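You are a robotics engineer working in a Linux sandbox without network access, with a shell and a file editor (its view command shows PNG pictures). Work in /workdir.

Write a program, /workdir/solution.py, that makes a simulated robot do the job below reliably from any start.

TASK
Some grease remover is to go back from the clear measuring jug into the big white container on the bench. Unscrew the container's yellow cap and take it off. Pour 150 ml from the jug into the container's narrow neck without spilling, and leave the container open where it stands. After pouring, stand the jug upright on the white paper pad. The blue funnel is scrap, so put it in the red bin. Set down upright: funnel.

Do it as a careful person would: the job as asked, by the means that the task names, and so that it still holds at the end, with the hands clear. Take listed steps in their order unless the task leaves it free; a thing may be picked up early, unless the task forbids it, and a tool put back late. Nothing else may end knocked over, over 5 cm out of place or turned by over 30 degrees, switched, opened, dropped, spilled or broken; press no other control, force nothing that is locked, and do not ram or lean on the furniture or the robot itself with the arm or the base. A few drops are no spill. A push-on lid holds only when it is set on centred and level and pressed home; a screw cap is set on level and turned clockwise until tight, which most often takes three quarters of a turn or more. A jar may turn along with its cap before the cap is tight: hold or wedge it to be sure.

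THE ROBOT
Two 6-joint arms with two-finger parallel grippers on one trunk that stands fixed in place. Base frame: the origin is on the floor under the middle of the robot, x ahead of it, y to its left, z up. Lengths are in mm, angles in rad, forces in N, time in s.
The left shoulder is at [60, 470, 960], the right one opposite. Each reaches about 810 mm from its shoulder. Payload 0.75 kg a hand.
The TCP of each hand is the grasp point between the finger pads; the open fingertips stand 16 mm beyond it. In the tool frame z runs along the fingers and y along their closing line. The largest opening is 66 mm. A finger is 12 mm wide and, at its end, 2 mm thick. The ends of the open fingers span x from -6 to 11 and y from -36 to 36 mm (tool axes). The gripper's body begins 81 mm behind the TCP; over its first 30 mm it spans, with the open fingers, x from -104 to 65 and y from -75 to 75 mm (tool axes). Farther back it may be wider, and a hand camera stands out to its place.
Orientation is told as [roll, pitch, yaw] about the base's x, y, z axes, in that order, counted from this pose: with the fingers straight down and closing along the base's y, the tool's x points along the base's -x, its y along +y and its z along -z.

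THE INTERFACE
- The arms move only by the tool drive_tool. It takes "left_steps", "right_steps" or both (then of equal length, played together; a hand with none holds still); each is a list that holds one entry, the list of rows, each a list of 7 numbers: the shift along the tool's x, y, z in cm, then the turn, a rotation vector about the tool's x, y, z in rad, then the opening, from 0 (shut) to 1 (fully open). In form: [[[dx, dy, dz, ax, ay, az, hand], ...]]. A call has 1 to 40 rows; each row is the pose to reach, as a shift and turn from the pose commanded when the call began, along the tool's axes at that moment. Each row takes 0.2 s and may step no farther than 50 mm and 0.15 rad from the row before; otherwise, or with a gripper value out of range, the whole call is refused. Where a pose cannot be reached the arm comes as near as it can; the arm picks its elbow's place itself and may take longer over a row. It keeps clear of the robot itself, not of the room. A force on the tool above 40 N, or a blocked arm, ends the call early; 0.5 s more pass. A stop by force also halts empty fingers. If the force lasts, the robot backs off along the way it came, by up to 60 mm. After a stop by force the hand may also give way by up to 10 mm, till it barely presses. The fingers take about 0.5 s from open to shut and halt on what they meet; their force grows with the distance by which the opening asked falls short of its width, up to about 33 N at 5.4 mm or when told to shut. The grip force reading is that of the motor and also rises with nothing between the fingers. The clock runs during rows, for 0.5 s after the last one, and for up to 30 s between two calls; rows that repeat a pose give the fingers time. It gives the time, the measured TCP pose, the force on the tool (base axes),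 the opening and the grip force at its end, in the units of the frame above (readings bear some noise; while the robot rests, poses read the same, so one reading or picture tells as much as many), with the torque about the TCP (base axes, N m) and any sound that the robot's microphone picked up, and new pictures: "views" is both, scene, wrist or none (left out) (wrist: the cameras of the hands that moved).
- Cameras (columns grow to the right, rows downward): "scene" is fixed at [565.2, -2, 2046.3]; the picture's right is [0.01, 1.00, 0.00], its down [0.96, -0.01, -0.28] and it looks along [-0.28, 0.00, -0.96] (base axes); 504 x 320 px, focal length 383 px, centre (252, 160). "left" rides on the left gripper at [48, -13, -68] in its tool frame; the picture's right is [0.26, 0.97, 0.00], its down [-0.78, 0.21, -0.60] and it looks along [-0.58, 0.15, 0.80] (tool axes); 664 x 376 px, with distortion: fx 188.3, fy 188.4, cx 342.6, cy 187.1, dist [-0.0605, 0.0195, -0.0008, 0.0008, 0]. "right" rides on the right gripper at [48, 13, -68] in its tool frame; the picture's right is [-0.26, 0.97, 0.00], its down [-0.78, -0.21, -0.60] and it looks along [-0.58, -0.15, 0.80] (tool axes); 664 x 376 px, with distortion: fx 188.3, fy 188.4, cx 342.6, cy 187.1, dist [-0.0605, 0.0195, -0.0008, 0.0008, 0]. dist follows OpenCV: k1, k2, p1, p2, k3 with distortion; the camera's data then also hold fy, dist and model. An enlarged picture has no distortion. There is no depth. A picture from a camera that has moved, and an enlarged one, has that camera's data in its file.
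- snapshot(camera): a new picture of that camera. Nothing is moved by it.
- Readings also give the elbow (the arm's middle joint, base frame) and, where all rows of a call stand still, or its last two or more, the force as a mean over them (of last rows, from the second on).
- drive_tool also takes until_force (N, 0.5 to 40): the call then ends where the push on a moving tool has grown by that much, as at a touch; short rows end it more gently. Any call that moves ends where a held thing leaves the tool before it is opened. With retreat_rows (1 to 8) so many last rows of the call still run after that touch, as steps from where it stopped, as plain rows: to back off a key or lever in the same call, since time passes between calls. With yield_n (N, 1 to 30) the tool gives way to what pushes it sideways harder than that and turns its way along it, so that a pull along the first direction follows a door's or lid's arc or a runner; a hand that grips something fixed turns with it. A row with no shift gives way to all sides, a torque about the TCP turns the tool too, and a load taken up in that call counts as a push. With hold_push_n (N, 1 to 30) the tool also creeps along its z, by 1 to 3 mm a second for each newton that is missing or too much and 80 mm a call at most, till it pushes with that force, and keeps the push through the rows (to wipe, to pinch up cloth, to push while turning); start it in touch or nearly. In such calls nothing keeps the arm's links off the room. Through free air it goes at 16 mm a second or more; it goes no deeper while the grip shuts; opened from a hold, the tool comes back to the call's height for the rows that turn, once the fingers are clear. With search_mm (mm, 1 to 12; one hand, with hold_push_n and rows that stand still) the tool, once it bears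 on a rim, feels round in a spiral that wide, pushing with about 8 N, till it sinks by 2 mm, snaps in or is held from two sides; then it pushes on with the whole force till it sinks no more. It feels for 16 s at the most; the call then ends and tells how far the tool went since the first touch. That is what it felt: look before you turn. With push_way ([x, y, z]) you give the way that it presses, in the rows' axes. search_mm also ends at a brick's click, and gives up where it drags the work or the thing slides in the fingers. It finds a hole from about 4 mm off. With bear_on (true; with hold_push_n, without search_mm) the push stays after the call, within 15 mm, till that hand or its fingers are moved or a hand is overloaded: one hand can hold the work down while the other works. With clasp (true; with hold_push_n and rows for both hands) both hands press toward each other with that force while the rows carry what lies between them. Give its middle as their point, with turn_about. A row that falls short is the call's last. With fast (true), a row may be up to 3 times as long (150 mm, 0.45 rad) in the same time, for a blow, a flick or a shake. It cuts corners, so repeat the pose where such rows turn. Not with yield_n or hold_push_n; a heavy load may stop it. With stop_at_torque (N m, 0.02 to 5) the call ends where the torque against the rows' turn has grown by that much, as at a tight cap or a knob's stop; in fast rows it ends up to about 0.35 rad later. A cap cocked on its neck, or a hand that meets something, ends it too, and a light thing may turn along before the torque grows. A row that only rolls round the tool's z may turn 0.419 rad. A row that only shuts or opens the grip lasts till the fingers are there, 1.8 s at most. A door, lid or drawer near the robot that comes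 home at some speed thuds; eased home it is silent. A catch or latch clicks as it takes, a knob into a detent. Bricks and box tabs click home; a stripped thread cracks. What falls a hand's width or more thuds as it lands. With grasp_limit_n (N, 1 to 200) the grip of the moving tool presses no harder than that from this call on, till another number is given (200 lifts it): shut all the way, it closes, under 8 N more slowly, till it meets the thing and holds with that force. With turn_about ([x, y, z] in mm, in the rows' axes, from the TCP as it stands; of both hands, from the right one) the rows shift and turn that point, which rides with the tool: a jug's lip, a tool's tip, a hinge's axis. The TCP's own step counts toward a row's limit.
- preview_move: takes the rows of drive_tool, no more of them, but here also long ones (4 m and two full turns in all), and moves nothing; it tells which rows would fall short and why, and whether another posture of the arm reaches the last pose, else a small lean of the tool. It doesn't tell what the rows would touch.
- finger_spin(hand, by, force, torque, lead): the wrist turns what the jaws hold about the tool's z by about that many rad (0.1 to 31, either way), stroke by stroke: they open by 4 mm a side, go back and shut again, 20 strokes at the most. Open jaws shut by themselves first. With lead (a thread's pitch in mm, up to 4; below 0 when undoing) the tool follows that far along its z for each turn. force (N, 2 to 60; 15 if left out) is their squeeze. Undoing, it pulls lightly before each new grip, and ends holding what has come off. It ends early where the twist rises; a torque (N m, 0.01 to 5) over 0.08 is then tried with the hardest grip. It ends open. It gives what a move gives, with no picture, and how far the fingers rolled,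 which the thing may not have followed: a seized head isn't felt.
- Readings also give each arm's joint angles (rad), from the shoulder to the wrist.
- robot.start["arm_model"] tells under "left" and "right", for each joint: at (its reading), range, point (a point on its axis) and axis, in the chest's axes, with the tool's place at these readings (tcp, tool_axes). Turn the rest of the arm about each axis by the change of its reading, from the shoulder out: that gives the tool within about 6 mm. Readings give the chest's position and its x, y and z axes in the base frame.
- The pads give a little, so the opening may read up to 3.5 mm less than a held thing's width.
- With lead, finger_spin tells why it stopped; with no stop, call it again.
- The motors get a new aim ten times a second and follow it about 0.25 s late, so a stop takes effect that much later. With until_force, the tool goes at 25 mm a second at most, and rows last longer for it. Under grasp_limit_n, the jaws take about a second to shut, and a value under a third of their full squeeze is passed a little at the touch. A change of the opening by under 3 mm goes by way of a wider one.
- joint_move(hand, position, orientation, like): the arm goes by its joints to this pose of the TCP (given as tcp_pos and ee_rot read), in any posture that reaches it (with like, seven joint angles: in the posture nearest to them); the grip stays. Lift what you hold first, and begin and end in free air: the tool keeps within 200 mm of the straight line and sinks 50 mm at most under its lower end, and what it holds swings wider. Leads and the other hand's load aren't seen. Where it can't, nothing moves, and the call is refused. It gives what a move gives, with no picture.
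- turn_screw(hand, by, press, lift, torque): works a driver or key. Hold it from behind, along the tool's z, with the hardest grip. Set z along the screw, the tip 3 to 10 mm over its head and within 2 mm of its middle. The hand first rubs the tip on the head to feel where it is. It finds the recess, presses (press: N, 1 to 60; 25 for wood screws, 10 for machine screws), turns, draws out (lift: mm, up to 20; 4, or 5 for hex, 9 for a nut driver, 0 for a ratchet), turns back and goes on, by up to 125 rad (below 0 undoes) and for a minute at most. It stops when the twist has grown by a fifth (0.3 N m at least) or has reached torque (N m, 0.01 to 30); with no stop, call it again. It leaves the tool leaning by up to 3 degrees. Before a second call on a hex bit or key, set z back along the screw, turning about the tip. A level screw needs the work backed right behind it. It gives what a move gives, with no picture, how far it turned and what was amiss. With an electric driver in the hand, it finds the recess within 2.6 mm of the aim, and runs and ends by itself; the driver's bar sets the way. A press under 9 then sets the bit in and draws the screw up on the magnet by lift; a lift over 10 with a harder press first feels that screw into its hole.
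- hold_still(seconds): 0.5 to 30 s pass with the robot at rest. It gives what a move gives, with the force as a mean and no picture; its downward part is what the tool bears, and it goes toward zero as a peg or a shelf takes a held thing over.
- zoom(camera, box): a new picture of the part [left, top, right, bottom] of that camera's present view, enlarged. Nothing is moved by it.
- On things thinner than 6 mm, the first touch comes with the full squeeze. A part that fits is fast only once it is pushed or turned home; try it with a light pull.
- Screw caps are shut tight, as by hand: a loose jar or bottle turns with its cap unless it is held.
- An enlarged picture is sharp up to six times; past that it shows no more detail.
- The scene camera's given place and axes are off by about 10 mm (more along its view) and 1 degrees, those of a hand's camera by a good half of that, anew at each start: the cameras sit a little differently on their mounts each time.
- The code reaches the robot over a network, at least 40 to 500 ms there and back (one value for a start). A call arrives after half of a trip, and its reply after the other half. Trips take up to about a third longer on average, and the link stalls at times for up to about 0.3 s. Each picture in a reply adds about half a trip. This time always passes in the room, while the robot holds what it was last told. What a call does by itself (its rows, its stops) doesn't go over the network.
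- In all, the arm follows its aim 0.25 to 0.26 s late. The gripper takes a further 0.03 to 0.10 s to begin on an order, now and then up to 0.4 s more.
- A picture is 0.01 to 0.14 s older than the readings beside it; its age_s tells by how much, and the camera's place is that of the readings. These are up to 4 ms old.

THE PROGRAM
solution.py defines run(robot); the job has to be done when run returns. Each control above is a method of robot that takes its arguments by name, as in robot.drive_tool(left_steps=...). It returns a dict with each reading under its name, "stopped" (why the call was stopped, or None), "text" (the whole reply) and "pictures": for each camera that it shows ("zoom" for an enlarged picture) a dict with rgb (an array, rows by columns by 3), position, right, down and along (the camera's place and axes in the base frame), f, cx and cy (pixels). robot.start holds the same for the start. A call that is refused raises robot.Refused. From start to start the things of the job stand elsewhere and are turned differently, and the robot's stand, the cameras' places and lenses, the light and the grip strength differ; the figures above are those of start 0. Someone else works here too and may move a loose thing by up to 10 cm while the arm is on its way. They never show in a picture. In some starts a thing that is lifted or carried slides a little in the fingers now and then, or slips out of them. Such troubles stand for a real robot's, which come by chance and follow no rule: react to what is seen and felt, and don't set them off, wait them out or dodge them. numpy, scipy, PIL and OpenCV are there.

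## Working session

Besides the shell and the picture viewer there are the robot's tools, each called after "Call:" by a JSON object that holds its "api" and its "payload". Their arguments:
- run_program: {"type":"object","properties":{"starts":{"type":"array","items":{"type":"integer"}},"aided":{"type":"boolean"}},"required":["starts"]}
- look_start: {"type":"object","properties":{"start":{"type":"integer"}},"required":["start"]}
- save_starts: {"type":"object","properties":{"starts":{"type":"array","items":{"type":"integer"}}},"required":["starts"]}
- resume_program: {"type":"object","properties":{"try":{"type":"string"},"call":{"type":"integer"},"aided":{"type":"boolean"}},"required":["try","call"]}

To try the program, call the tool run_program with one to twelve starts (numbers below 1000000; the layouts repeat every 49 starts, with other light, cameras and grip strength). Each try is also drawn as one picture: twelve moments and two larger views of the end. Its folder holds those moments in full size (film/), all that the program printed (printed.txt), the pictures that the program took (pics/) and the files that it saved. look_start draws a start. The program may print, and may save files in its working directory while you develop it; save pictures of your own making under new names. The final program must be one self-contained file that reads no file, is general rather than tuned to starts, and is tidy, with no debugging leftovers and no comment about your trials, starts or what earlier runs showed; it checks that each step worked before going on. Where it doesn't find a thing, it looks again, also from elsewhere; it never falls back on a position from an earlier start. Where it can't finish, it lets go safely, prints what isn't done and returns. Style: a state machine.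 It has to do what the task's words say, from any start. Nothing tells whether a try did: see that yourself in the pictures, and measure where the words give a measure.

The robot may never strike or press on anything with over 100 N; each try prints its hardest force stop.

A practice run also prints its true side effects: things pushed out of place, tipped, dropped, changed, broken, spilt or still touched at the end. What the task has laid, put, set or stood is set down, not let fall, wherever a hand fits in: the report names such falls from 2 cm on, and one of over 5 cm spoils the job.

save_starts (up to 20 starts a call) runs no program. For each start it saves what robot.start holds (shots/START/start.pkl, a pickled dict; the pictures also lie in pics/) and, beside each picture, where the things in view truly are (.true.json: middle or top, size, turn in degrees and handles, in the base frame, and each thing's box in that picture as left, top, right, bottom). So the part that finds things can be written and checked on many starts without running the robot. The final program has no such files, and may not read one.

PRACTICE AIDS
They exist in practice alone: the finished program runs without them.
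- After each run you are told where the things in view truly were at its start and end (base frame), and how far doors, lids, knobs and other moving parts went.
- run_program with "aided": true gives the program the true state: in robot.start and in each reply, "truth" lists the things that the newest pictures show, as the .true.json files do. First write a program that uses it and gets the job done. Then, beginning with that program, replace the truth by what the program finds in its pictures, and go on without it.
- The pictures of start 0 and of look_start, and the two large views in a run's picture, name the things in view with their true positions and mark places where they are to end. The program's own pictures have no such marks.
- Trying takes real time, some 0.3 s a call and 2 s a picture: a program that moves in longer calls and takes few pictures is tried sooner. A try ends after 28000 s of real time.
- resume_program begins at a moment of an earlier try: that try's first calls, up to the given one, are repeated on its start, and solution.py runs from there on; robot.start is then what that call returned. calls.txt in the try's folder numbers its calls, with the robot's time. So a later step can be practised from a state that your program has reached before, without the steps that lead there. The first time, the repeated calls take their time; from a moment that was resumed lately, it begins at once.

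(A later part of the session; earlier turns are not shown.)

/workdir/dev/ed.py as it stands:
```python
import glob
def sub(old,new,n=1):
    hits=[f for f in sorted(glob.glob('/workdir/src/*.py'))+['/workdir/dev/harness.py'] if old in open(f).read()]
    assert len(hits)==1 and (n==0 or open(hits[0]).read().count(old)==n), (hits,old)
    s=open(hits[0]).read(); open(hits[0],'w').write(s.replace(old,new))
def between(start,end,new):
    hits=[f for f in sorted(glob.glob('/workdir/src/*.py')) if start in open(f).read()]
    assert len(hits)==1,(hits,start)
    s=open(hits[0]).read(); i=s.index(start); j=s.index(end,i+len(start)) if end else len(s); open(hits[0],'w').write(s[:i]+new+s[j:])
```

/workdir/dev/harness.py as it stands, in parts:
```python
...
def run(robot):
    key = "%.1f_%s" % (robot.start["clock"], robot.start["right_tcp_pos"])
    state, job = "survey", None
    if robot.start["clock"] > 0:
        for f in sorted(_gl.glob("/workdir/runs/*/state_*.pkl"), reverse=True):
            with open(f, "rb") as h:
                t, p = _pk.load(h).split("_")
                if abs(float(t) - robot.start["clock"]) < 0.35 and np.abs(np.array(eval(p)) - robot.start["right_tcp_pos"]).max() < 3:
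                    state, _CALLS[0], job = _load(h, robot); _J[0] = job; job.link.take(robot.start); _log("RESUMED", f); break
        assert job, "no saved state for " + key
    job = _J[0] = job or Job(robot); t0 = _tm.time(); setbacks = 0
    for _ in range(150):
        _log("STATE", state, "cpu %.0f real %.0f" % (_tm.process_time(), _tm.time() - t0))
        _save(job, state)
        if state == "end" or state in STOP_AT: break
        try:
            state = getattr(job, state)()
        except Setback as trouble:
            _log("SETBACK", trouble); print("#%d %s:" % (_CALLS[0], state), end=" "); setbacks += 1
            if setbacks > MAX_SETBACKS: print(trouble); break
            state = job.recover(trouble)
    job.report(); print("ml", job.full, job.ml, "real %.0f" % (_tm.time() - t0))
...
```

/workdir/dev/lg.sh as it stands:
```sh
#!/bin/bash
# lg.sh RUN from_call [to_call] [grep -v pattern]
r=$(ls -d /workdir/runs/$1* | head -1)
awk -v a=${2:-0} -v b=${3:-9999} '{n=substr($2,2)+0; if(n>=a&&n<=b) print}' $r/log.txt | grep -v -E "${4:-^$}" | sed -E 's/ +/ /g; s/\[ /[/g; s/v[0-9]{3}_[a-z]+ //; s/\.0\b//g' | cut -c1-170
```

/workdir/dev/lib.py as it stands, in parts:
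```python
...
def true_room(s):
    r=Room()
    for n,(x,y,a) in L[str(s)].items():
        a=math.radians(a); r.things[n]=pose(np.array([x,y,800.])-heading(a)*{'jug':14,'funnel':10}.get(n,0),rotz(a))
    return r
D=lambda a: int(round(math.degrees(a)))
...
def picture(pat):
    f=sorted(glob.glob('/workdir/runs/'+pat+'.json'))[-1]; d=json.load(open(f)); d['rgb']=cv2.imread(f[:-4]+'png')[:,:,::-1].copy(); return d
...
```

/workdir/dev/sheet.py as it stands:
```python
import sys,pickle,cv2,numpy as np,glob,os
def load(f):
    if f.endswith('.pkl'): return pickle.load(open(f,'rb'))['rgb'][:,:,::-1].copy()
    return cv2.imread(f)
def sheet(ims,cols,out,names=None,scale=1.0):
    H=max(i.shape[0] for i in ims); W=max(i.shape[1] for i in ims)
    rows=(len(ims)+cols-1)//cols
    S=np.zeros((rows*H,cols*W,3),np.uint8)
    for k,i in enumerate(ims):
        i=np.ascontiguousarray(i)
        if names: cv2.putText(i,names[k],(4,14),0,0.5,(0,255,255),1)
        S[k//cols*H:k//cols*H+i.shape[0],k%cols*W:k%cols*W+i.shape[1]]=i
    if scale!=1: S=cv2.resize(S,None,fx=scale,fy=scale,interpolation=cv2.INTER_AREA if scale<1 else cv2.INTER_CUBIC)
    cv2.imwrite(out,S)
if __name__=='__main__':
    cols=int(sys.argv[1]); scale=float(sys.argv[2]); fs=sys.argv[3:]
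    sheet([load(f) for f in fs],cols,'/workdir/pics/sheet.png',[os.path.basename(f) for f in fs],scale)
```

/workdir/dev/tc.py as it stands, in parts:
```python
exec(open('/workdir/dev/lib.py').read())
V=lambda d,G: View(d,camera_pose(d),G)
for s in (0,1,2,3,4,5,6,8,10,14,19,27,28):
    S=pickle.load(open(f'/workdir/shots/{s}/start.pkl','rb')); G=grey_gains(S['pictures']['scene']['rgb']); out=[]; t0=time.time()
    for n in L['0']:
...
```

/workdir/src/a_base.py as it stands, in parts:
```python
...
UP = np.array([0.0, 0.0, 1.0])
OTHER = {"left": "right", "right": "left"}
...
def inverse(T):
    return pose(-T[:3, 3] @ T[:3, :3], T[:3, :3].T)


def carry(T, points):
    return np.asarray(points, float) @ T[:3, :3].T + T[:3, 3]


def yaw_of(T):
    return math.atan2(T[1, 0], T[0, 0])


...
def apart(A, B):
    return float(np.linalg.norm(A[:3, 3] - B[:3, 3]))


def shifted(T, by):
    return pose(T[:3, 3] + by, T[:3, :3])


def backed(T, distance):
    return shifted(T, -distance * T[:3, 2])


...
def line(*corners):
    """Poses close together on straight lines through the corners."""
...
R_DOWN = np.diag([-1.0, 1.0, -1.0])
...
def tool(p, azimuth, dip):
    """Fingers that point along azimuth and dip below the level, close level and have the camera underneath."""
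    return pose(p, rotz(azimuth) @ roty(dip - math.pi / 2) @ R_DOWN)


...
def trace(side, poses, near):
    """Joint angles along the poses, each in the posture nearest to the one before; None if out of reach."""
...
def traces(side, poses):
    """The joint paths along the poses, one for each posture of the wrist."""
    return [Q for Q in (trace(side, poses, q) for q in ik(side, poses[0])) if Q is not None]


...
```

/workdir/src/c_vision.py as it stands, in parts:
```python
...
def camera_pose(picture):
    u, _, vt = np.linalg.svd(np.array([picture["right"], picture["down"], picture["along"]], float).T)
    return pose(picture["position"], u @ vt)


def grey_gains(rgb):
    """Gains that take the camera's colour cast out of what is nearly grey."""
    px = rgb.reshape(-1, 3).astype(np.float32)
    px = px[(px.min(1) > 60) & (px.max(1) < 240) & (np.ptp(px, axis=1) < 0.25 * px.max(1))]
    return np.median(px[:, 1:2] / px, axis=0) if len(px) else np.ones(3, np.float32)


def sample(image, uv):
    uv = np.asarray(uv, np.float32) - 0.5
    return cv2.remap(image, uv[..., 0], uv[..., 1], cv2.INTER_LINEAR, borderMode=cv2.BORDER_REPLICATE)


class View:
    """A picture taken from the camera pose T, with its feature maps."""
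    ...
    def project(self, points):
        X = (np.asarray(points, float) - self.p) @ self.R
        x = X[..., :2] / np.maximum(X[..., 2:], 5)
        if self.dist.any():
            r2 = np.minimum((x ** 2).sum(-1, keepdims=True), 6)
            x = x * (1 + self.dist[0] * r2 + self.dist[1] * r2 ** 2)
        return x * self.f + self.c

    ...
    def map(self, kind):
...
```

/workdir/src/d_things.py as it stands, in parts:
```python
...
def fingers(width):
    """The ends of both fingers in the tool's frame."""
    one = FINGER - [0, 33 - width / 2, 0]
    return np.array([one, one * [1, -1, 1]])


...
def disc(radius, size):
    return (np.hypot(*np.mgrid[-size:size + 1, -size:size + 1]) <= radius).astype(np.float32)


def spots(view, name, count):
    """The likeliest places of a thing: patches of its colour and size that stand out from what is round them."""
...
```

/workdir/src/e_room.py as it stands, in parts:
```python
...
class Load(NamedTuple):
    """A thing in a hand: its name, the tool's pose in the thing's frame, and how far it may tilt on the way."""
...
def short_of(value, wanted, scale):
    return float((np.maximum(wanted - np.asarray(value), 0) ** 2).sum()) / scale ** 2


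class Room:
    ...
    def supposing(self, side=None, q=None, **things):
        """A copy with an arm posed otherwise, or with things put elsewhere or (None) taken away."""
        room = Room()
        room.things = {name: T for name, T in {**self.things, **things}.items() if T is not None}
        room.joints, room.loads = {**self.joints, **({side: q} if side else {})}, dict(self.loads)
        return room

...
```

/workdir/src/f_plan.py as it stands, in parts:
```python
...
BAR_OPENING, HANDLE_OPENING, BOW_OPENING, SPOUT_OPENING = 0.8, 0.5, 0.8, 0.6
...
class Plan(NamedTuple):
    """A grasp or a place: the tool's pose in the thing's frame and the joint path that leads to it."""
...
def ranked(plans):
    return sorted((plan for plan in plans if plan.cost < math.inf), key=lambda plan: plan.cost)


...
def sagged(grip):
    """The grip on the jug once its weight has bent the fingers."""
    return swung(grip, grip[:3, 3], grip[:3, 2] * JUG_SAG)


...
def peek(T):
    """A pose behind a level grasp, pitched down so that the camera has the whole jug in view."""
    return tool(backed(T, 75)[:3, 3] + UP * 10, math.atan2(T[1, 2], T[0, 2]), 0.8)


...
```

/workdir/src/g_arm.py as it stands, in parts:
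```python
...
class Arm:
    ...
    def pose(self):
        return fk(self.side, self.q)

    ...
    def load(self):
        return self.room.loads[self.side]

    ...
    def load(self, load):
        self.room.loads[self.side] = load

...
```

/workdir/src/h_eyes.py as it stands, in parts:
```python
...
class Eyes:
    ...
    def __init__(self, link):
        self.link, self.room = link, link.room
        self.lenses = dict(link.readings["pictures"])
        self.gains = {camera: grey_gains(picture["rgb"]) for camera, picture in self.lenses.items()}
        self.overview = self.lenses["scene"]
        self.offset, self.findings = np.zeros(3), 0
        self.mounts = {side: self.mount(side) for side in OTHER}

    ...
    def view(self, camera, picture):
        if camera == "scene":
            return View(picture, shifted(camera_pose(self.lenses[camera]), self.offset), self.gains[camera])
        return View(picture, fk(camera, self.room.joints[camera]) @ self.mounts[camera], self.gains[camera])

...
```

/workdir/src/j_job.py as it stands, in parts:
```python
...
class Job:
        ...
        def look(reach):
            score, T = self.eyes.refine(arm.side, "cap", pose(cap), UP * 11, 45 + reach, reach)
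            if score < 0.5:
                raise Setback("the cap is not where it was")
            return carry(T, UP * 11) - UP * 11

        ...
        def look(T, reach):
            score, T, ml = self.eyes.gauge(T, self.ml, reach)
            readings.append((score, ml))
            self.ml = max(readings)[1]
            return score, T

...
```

```bash
cd /workdir; f() { dev/lg.sh 030_start$1 $2 $3 "examine scene (con|pad|fun|bin)|STATE (choose|survey)${4:+|$4}" | sed -E 's/ bin=.*//; s/ err / /; s/^ [0-9.]+ //; s/ bend / b/; s/ cpu.*//' | cut -c1-120; }; echo 6; f 6 1 18; echo 12; f 12 1 48 'mv|grip'; echo 30; f 30 1 25 'mv'
```

```text
6
#1 mv left [249. 628. 1154.] [0.7 -0.2 -0.7] 0.8deg w 65.9 F [7.8, 5.4, 10.7] b1.50
#2 mv right [248. -630. 1153.] [0. -1.4 -1.8] 0.6deg w 65.9 F [8.8, -5.6, 10.4] b1.50
#5 examine scene jug (288 -240 800 y0 t0) -> 0.77 (290 -238 800 y7 t0) jug=[305, -243, 872] y7 t0
#8 STATE take_jug
#10 mv right [391. -294. 915.] [-4.1 1.9 -0.2] 1.1deg w 33 F [0.9, 0.5, 4] b1.84
#11 gauge 0.61 ml 304.3 d [2.23 -1.99 11.69] (290 -236 812 y6 t3.8) jug=[305, -243, 872] y7 t0
#12 mv right [397. -303. 918.] [-0.4 -0.9 -2.3] 0.3deg w 33 F [-6.8, 0.3, -3.4] b1.83
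#13 gauge 0.55 ml 304.2 d [-0.61 -0.08 0.17] (290 -236 812 y7 t3.6) jug=[305, -243, 872] y7 t0
#14 mv right [397. -271. 909.] [2.5 -0.6 2.1] 1.0deg w 33 F [-8.9, -0.1, 5.5] b1.86
#15 mv right [394. -271. 905.] [-0.8 0.4 -1.8] 0.6deg w 33 F [-11.5, 0.2, 5.5] b1.86
#16 mv right [390. -226. 902.] [1.5 -0.1 0.7] 0.2deg w 33 F [1.8, -0.9, 5.2] b1.87
#17 grip right [390. -225. 902.] [1.2 1. 0.5] 0.6deg w 4.8 F [2.7, -0.7, 5.4] b1.88
#17 SETBACK the right hand does not have the jug
#18 grip right [390. -225. 901.] [1.3 0.9 -1.1] 0.6deg w 28.8 F [3.8, 0.6, 3.2] b1.88
12
#5 examine scene jug (352 -244 800 y0 t0) -> 0.74 (352 -243 800 y-84 t0) jug=[350, -287, 872] y-85 t0
#9 STATE take_jug
#9 STATE swivel_jug
#9 plan take the jug right 5.3
#11 refine right jug 0.65 d [-6.01 -29.65 3.67] (344 -271 804 y-85 t1.7) jug=[350, -287, 872] y-85 t0
#14 refine right jug 0.71 d [1.41 2.09 -2.17] (345 -266 803 y-85 t2.7) jug=[350, -287, 872] y-85 t0
#24 examine scene jug (352 -243 800 y-44 t0) -> 0.74 (356 -243 800 y-45 t0) jug=[363, -282, 872] y-46 t0
#27 STATE take_jug
#30 gauge 0.47 ml 304.7 d [8.91 -35.56 -0.36] (365 -278 800 y-40 t0.3) jug=[363, -282, 872] y-46 t0
#32 gauge 0.56 ml 303.2 d [1.75 0.32 1.76] (368 -277 801 y-40 t1.3) jug=[363, -282, 872] y-46 t0
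#36 SETBACK the right hand does not have the jug
#42 examine scene jug (356 -243 800 y-45 t0) -> 0.75 (358 -246 800 y-44 t0) jug=[365, -285, 872] y-45 t0
#45 STATE take_jug
#48 gauge 0.31 ml 398.9 d [9.82 -34.97 9.27] (366 -283 809 y-45 t2.9) jug=[365, -285, 872] y-45 t0
#48 SETBACK the jug is not where it was
30
#5 examine scene jug (724 -312 800 y0 t0) -> 0.34 (727 -283 800 y22 t0) jug=[354, -272, 872] y-179 t0
#6 examine scene jug (756 -188 800 y0 t0) -> 0.39 (773 -178 800 y-62 t0) jug=[354, -272, 872] y-179 t0
#7 examine scene jug (392 -64 800 y0 t0) -> 0.29 (405 -48 800 y35 t0) jug=[354, -272, 872] y-179 t0
#8 examine scene jug (628 -68 800 y0 t0) -> 0.24 (645 -49 800 y-37 t0) jug=[354, -272, 872] y-179 t0
#11 examine right jug (372 -288 800 y0 t0) -> 0.53 (374 -286 800 y-179 t0) jug=[354, -272, 872] y-179 t0
#12 examine right jug (752 -192 800 y0 t0) -> 0.41 (751 -195 800 y-37 t0) jug=[354, -272, 872] y-179 t0
#13 examine right jug (716 -320 800 y0 t0) -> 0.37 (722 -323 800 y24 t0) jug=[354, -272, 872] y-179 t0
#14 examine right jug (672 16 800 y0 t0) -> 0.29 (667 32 800 y-107 t0) jug=[354, -272, 872] y-179 t0
#18 examine left jug (680 -324 800 y0 t0) -> 0.34 (703 -302 800 y-36 t0) jug=[354, -272, 872] y-179 t0
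#19 examine left jug (560 -120 800 y0 t0) -> 0.30 (553 -123 800 y5 t0) jug=[354, -272, 872] y-179 t0
#20 examine left jug (712 -208 800 y0 t0) -> 0.36 (731 -213 800 y96 t0) jug=[354, -272, 872] y-179 t0
#21 examine left jug (656 52 800 y0 t0) -> 0.28 (650 53 800 y97 t0) jug=[354, -272, 872] y-179 t0
#25 STATE take_jug
#25 SETBACK the jug was not found
```

```bash
cd /workdir; f() { dev/lg.sh 030_start$1 $2 $3 "examine scene (con|pad|fun|bin)|STATE (choose|survey)${4:+|$4}" | sed -E 's/ bin=.*//; s/ err / /; s/^ [0-9.]+ //; s/ bend / b/; s/ cpu.*//' | cut -c1-120; }; f 12 36 36;  f 12 56 75 'mv'; echo 15; f 15 28 43; echo 3; f 3 28 51 'examine'; python3 dev/sheet.py 4 0.6 runs/030_start12/v048*.jpg runs/030_start3/v0{32,51}*.jpg runs/030_start30/v011*.jpg runs/030_start15/v*gauge.jpg runs/030_start6/v011*.jpg runs/030_start30/pics/*scene.png | tail -1
```

```text
#36 grip right [444. -337. 895.] [1.7 1.1 0.8] 1.0deg w 4.2 F [-8.8, -1, 4.7] b2.26
#36 SETBACK the right hand does not have the jug
#58 gauge 0.44 ml 372.4 d [7.97 -35.98 -2.84] (373 -277 798 y-45 t6.6) jug=[365, -285, 872] y-45 t0
#60 gauge 0.57 ml 303.4 d [1.88 0.13 3.71] (369 -281 801 y-46 t1) jug=[365, -285, 872] y-45 t0
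#63 grip right [439. -348. 892.] [1.2 1.2 -1.6] 0.6deg w 6 F [-8.9, -0.6, 8] b2.32
#64 STATE stand_jug
#64 plan stand the jug on the pad right 0
#70 examine scene jug (528 -236 858 y-80 t0.6) -> 0.59 (522 -204 858 y-80 t0.6) jug=[522, -241, 940] y-81 t6
15
#29 STATE take_jug
#31 mv right [300. -323. 918.] [-2.1 3.2 2.9] 1.1deg w 32.8 F [-0.5, 3, 5.3] b2.32
#32 gauge 0.41 ml 345.2 d [-10.71 3.78 -5.11] (394 -258 795 y-111 t2.4) jug=[375, -273, 872] y-112 t0
#33 mv right [289. -322. 907.] [-1.6 -1.3 -1.8] 0.4deg w 32.8 F [2.3, 1, 5.1] b2.33
#34 gauge 0.46 ml 356.3 d [-10.41 1.24 10.53] (383 -255 805 y-110 t1.6) jug=[375, -273, 872] y-112 t0
#35 mv right [281. -322. 917.] [-0.1 0. -1.2] 0.8deg w 32.8 F [5.6, 7.3, -5.9] b2.33
#36 gauge 0.47 ml 415.2 d [-0.59 -1.78 -0.35] (384 -256 805 y-112 t2.3) jug=[375, -273, 872] y-112 t0
#37 mv right [308. -326. 902.] [3.3 4. 0.4] 0.7deg w 32.8 F [-2.9, -7.1, 5.8] b2.37
#38 mv right [305. -331. 901.] [-0.6 -0.3 -1.1] 0.3deg w 32.8 F [0.5, -5.7, 3.9] b2.37
#39 mv right [346. -349. 897.] [-0.1 -2.1 1. ] 0.5deg w 32.8 F [1.2, 5.3, 4.1] b2.38
#40 grip right [346. -349. 896.] [0.2 -1.8 0.7] 0.9deg w 6.1 F [-0.5, 2.5, 4.8] b2.38
#41 mv right [345. -353. 950.] [-1.2 -6. -5.3] 3.0deg w 5.8 F [-1, 1.5, -16.2] b2.40
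#41 STATE stand_jug
#41 plan stand the jug on the pad right 0.1
#42 mv right [636. -363. 967.] [-0.8 6.1 -3.8] 0.8deg w 4.3 F [-15.6, -2.7, -2.1] b1.73
#42 SETBACK the right hand does not have the jug
#43 grip right [638. -364. 968.] [1.1 4.8 -2.9] 1.7deg w 33.3 F [-8.5, -0.4, 0.6] b1.73
3
#29 STATE take_jug
#31 mv right [326. -365. 921.] [3.9 5.1 5.7] 1.3deg w 32.7 F [-0.9, 2.6, 6.9] b2.36
#32 gauge 0.30 ml 324.9 d [-3.24 27.06 -22.76] (421 -285 777 y-113 t2.2) jug=[393, -303, 872] y-113 t0
#32 SETBACK the jug is not where it was
#34 mv right [247. -627. 1150.] [-0.6 1.9 -4.2] 1.2deg w 32.7 F [-5.5, 5.8, -11.7] b1.52
#40 STATE take_jug
#41 SETBACK the right arm did not get through: None
#42 mv right [249. -629. 1156.] [1.3 -0.5 0.9] 0.2deg w 32.7 F [-6, 5.9, -11.1] b1.50
#48 STATE take_jug
#50 mv right [320. -373. 916.] [-1.7 -2.3 1.3] 0.9deg w 32.7 F [-0.5, 2.2, 6.2] b2.38
#51 gauge 0.27 ml 297.8 d [-6.43 27.92 -15.14] (418 -284 785 y-116 t2.2) jug=[393, -303, 872] y-113 t0
#51 SETBACK the jug is not where it was
```

View /workdir/pics/sheet.png

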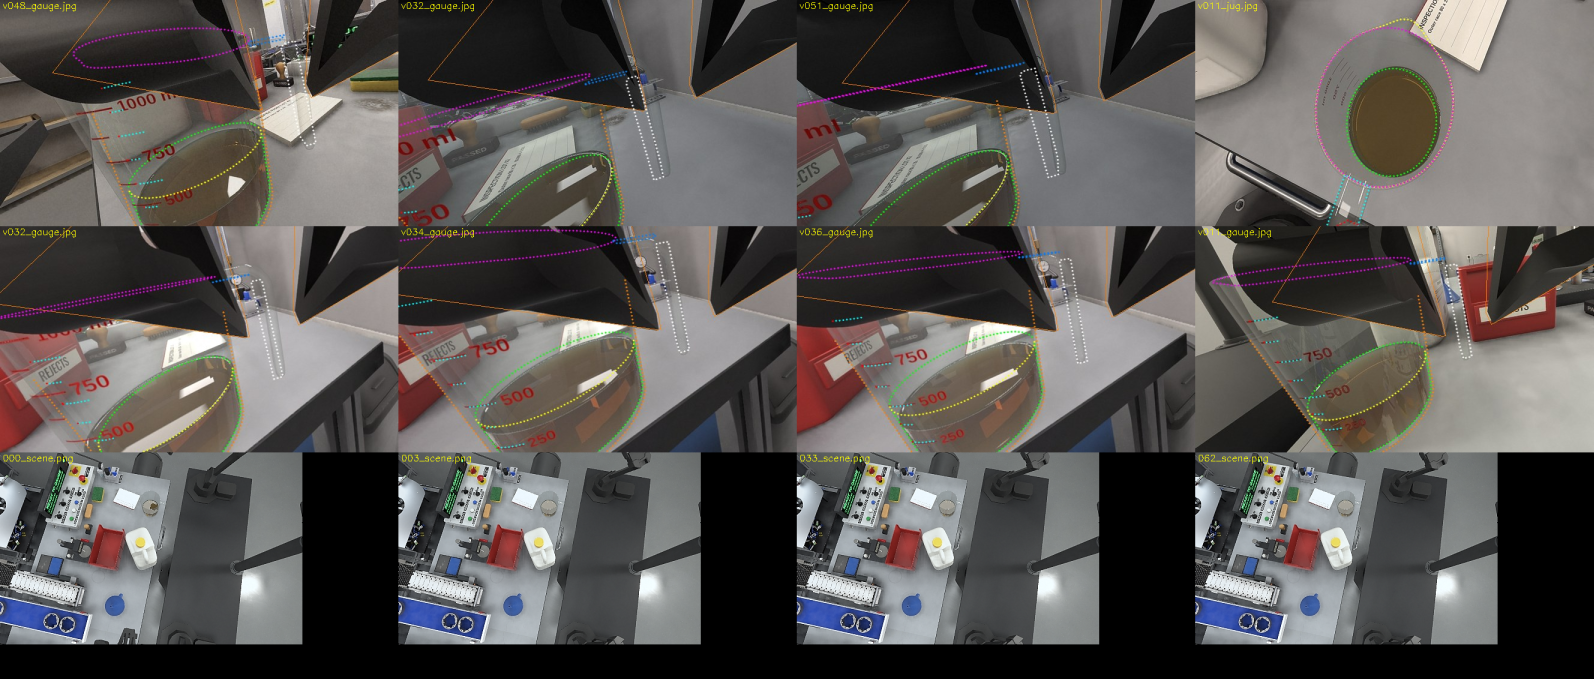

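```bash
cd /workdir; cat > /tmp/t.py <<'EOF'
exec(open('/workdir/dev/lib.py').read())
ims=[]; M={}
for s in range(39):
    S=pickle.load(open(f'/workdir/shots/{s}/start.pkl','rb')); d=S['pictures']['scene']; v=View(d,camera_pose(d),grey_gains(d['rgb']))
    J=true_room(s).things['jug']; sp=spots(v,'jug',12); r=[apart(T,J)<50 for T in sp]; k=r.index(True) if any(r) else -1
    if k: print(s,k,end='; ')
    uv=v.project(carry(J,UP*40)).astype(int); ims.append(cv2.resize(cv2.getRectSubPix(d['rgb'][:,:,::-1].copy(),(64,64),tuple(map(float,uv))),None,fx=1.8,fy=1.8))
    for side in OTHER:
        T=pose(S[side+'_tcp_pos'],Rotation.from_euler('xyz',S[side+'_ee_rot']).as_matrix()@R_DOWN); p=S['pictures'][side]; m=inverse(T)@camera_pose(p)
        M.setdefault((side,*np.round(m[:3,3]/6).astype(int)*6),[]).append((s,m[:3,2].round(2),round(p['f']),p['rgb'].shape))
print()
for k,x in sorted(M.items()):
    if k[0]=='right': print([int(a) for a in k[1:]],[a[0] for a in x],x[0][1:],[a[2] for a in x])
cv2.imwrite('pics/sheet.png',np.vstack([np.hstack(ims[i:i+13]) for i in (0,13,26)]))
EOF
python3 /tmp/t.py
```

```text
10 1; 17 -1; 28 2; 30 2; 
[48, 12, -66] [0, 1, 2, 3, 4, 5, 6, 7, 8, 9, 10, 11, 12, 13, 14, 15, 16, 17, 19, 20, 21, 22, 23, 24, 25, 26, 27, 28, 29, 30, 31, 32, 33, 34, 35, 36, 37, 38] (array([-0.58, -0.15,  0.8 ]), 188, (376, 664, 3)) [188, 188, 188, 188, 188, 188, 188, 188, 188, 188, 188, 188, 188, 188, 188, 188, 188, 188, 188, 188, 188, 188, 188, 188, 188, 188, 188, 188, 188, 188, 188, 188, 188, 188, 188, 188, 188, 188]
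[48, 12, -60] [18] (array([-0.58, -0.15,  0.8 ]), 188, (376, 664, 3)) [188]
```

View /workdir/pics/sheet.png

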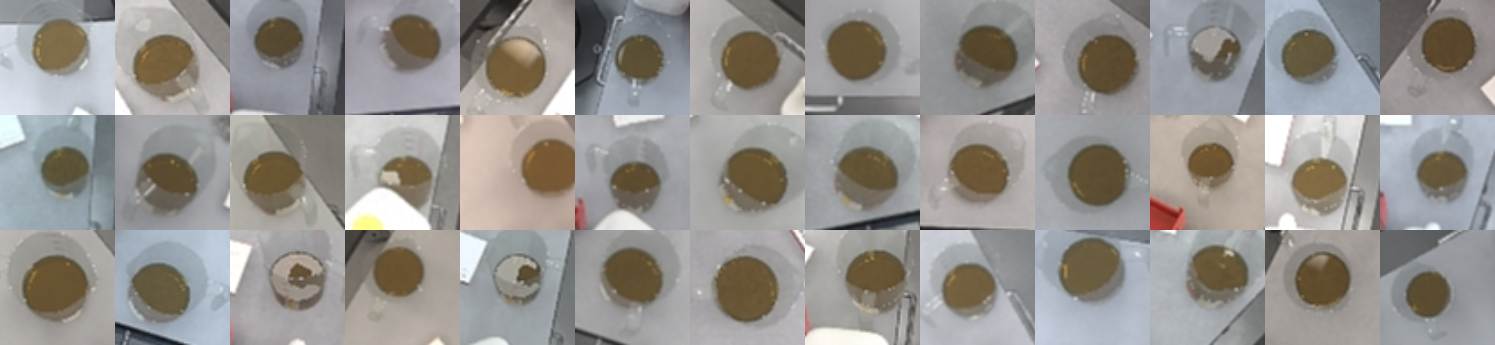

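```bash
cd /workdir; cat > /tmp/e.py <<'EOF'
exec(open('/workdir/dev/ed.py').read())
between('    if look.colour in ("white", "dark"):','    x0, x1, y0, y1 = look.area','''    sector = np.floor(np.arctan2(*np.mgrid[-size:size + 1, -size:size + 1]) * 4 / math.pi) % 8

    def by_sectors(image, band):
        return np.sort([cv2.filter2D(image, -1, band * (sector == k) / band[sector == k].sum()) for k in range(8)], axis=0)

    around = by_sectors(flat, rest)[-2] if look.colour in ("white", "dark") else cv2.filter2D(flat, -1, rest / rest.sum())
    score = cv2.filter2D(flat, -1, middle / middle.sum()) - around
    if name == "container":
        score += cv2.filter2D(sample(view.map("white"), uv), -1, rest / rest.sum())
    if name == "jug":  # a liquid that mirrors the light is pale, but still has a sharp round edge and is plain around
        edges = np.minimum(np.hypot(*np.gradient(sample(view.map("liquid"), uv))), 0.12)
        score += 12 * (by_sectors(edges, disc(14, size) - disc(11, size))[1] - by_sectors(edges, rest)[3])
''')
between('def peek(T):','def jug_jobs','''def overlook(J):
    """The right hand's pose from which its camera has the whole standing jug in view, below the fingers."""
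    return J @ tool([75, -125, 235], math.pi / 2, 1.0)


def handle_grasps(room):
    """Grasps on the jug's handle from the side on which the scale is."""
    J = room.things["jug"]
    for dip in np.radians([10, 18, 26]):
        grip = tool([97, 3, 92], math.pi / 2, dip)
        for Q in traces("right", line(overlook(J), backed(J @ grip, 70), J @ grip)):
            lift = trace("right", line(J @ grip, shifted(J @ sagged(grip), UP * 60)), Q[-1])
            cost = room.cost("right", Q, HANDLE_OPENING, skip=("handle",), precise=False) + short_of(abs(Q[-1, 4]), 0.4, 0.2)
            cost += room.supposing(jug=None).cost("right", lift, 0.15, Load("jug", grip), load_skip=("bench", "pad", "stand"))
            yield Plan(cost, "right", grip, Q)


''')
EOF
python3 /tmp/e.py; cat > /tmp/t.py <<'EOF'
exec(open('/workdir/dev/lib.py').read())
def rank(s,d):
    v=View(d,camera_pose(d),grey_gains(d['rgb'])); J=true_room(s).things['jug']; sp=spots(v,'jug',12); r=[apart(T,J)<65 for T in sp]; return r.index(True) if any(r) else -1
for s in range(39):
    k=rank(s,pickle.load(open(f'/workdir/shots/{s}/start.pkl','rb'))['pictures']['scene'])
    if k: print(s,k,end='; ')
print('parked',rank(30,picture('030_start30/pics/003_scene')))
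for s in range(39):
    r=true_room(s); p=ranked(handle_grasps(r)); print(s,D(yaw_of(r.things['jug'])),'%.1f'%p[0].cost if p else '-',end='; ')
EOF
python3 /tmp/t.py; cat dev/tplan.py
```

```text
parked 1
0 -72 4.6; 1 91 -; 2 -90 3.8; 3 81 -; 4 -90 4.4; 5 -84 2.5; 6 7 2.6; 7 -108 4.6; 8 -90 -; 9 21 2.7; 10 20 2.7; 11 -48 3.3; 12 -85 -; 13 -100 -; 14 147 -; 15 98 -; 16 0 2.5; 17 -90 2.7; 18 -2 2.6; 19 -94 4.9; 20 -90 4.0; 21 126 -; 22 85 -; 23 108 -; 24 -90 4.4; 25 -90 2.6; 26 -50 3.7; 27 -85 -; 28 166 -; 29 -85 5.8; 30 -179 -; 31 -170 -; 32 143 -; 33 88 -; 34 13 2.7; 35 103 -; 36 -82 -; 37 157 -; 38 -9 2.6; exec(open('/workdir/dev/lib.py').read())
what=sys.argv[1]
for s in eval(sys.argv[2]):
    r=true_room(s); t0=time.time(); out=''
    try:
      if what=='open':
        p=plan_opening(r); t=p.extra; C=r.things['container']
        out='%s yaw %d cost %.1f hold %s bend %.2f | turn %s stroke %.2f cost %.1f bend %.2f'%(p.side,D(yaw_of(C)),p.cost,azdip(p.grip),p.path[:,2].min()-CRANK,azdip(C@t.grip),t.extra,t.cost,t.path[:,2].min()-CRANK)
        n=len(r.route(p.side,p.path[0])); r.joints[p.side]=p.path[-1]; m=len(r.route(t.side,t.path[0])); r.joints[p.side]=PARK; r.joints[t.side]=t.path[-1]
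        r.loads[t.side]=Load('cap',shifted(t.grip,-UP*264)); c=best(cap_places(r,t.side,lambda p:np.ones(len(p),bool)),'lay'); out+=' | cap %s %.1f routes %d %d %d'%(c.extra[:2].round(),c.cost,n,m,len(r.route(t.side,c.path[0])))
      if what=='jug':
        ps=ranked(jug_jobs(r,320)); out='yaw %4d direct %s '%(D(yaw_of(r.things['jug'])),'%.1f'%ps[0].cost if ps else '-'); g=min((p.cost for p in handle_grasps(r)),default=math.inf); out+='(grasp %.1f) '%g
        if g>6 or not ps:
            t=best(jug_turns(r),'turn'); out+='turn %d cost %.1f dip %d '%(D(t.extra),t.cost,azdip(t.grip)[1]); r.route('right',t.path[0]); r.things['jug']=r.things['jug']@pose([0,0,0],rotz(t.extra)); ps=ranked(jug_jobs(r,320))
        p=best(ps,'jug'); o=p.extra; out+='| cost %.1f dip %d psi %d pour %.1f bend %.2f q4 %.2f'%(p.cost,azdip(p.grip)[1],D(o.extra[0]),o.cost,o.path[:,2].min()-CRANK,np.abs(o.path[:,4]).min())
        n=len(r.route('right',p.path[0])); J=r.things.pop('jug'); ld=r.loads['right']=Load('jug',sagged(p.grip),JUG_CARRY_TILT); r.joints['right']=trace('right',[shifted(J@ld.grip,UP*60)],p.path[-1])[0]
        k=len(r.route('left',o.extra[1])); r.joints['left']=o.extra[1]; m=len(r.route('right',o.path[0])); r.joints['right']=o.path[0]; pl=best(jug_places(r,ld,o.path[0]),'place'); out+=' place %d %.1f'%(D(pl.extra),pl.cost); out+=' routes %s'%[n,k,m,len(r.route('right',pl.path[0]))]
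      if what=='fun':
        p=best(funnel_jobs(r),'funnel'); o=p.extra; B=r.things['bin']; out='roll %d z %d '%(p.grip[2,0]>0,p.grip[2,3]); out+='cost %.1f grip %s place %.1f %s y %.0f top %s bend %.2f'%(p.cost,azdip(p.grip),o.cost,azdip(B@o.extra[-1]),o.extra[-1][1,3],azdip(B@o.extra[0]),o.path[:,2].min()-CRANK)
        n=len(r.route('left',p.path[0])); F=r.things.pop('funnel'); ld=r.loads['left']=Load('funnel',p.grip,0.8); r.joints['left']=trace('left',[shifted(F@ld.grip,UP*40)],p.path[-1])[0]
        out+=' gap %.0f'%r.gaps('left',o.path,.3,ld,load_skip=('bench',)).min(); out+=' routes %s'%[n,len(r.route('left',o.path[0]))]
    except Setback as e: out+=' FAIL %s'%e
    print('%2d'%s,out,'%.1fs'%(time.time()-t0),flush=True)
```

```bash
cd /workdir; ls; wc -l src/*; ls dev; ls runs | tail -20
```

```text
dev
pics
runs
shots
solution.py
src
start0
  214 src/a_base.py
   67 src/b_jug.py
  169 src/c_vision.py
  206 src/d_things.py
  170 src/e_room.py
  237 src/f_plan.py
  134 src/g_arm.py
  112 src/h_eyes.py
  121 src/i_pour.py
  378 src/j_job.py
 1808 total
S.json
X.pkl
X3.pkl
an.py
base.py
base_old.py
build.sh
cand.py
colors.py
e1.py
e10.py
e11.py
e12.py
e13.py
e14.py
e15.py
e2.py
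e3.py
e4.py
e5.py
e6.py
e7.py
e8.py
e9.py
ed.py
fr.py
fr2.py
harness.py
jc3.py
jug.py
jugcal.py
jugcal2.py
jugshape.py
lay.py
layouts.json
lg.sh
lib.py
mk.sh
off.py
pourlib.py
sh.sh
sheet.py
tc.py
tcal.py
tcon.py
tf.py
tf2.py
tf3.py
things.py
tj.py
tn.py
tp.py
tplan.py
track.py
vis0.py
vision.py
xlib.py
xv.py
026_start2
027_start0
027_start1
027_start2
027_start3
028_start0
028_start12
028_start15
028_start27
028_start3
028_start6
029_start12
029_start15
029_start26
029_start3
030_start12
030_start15
030_start3
030_start30
030_start6
```

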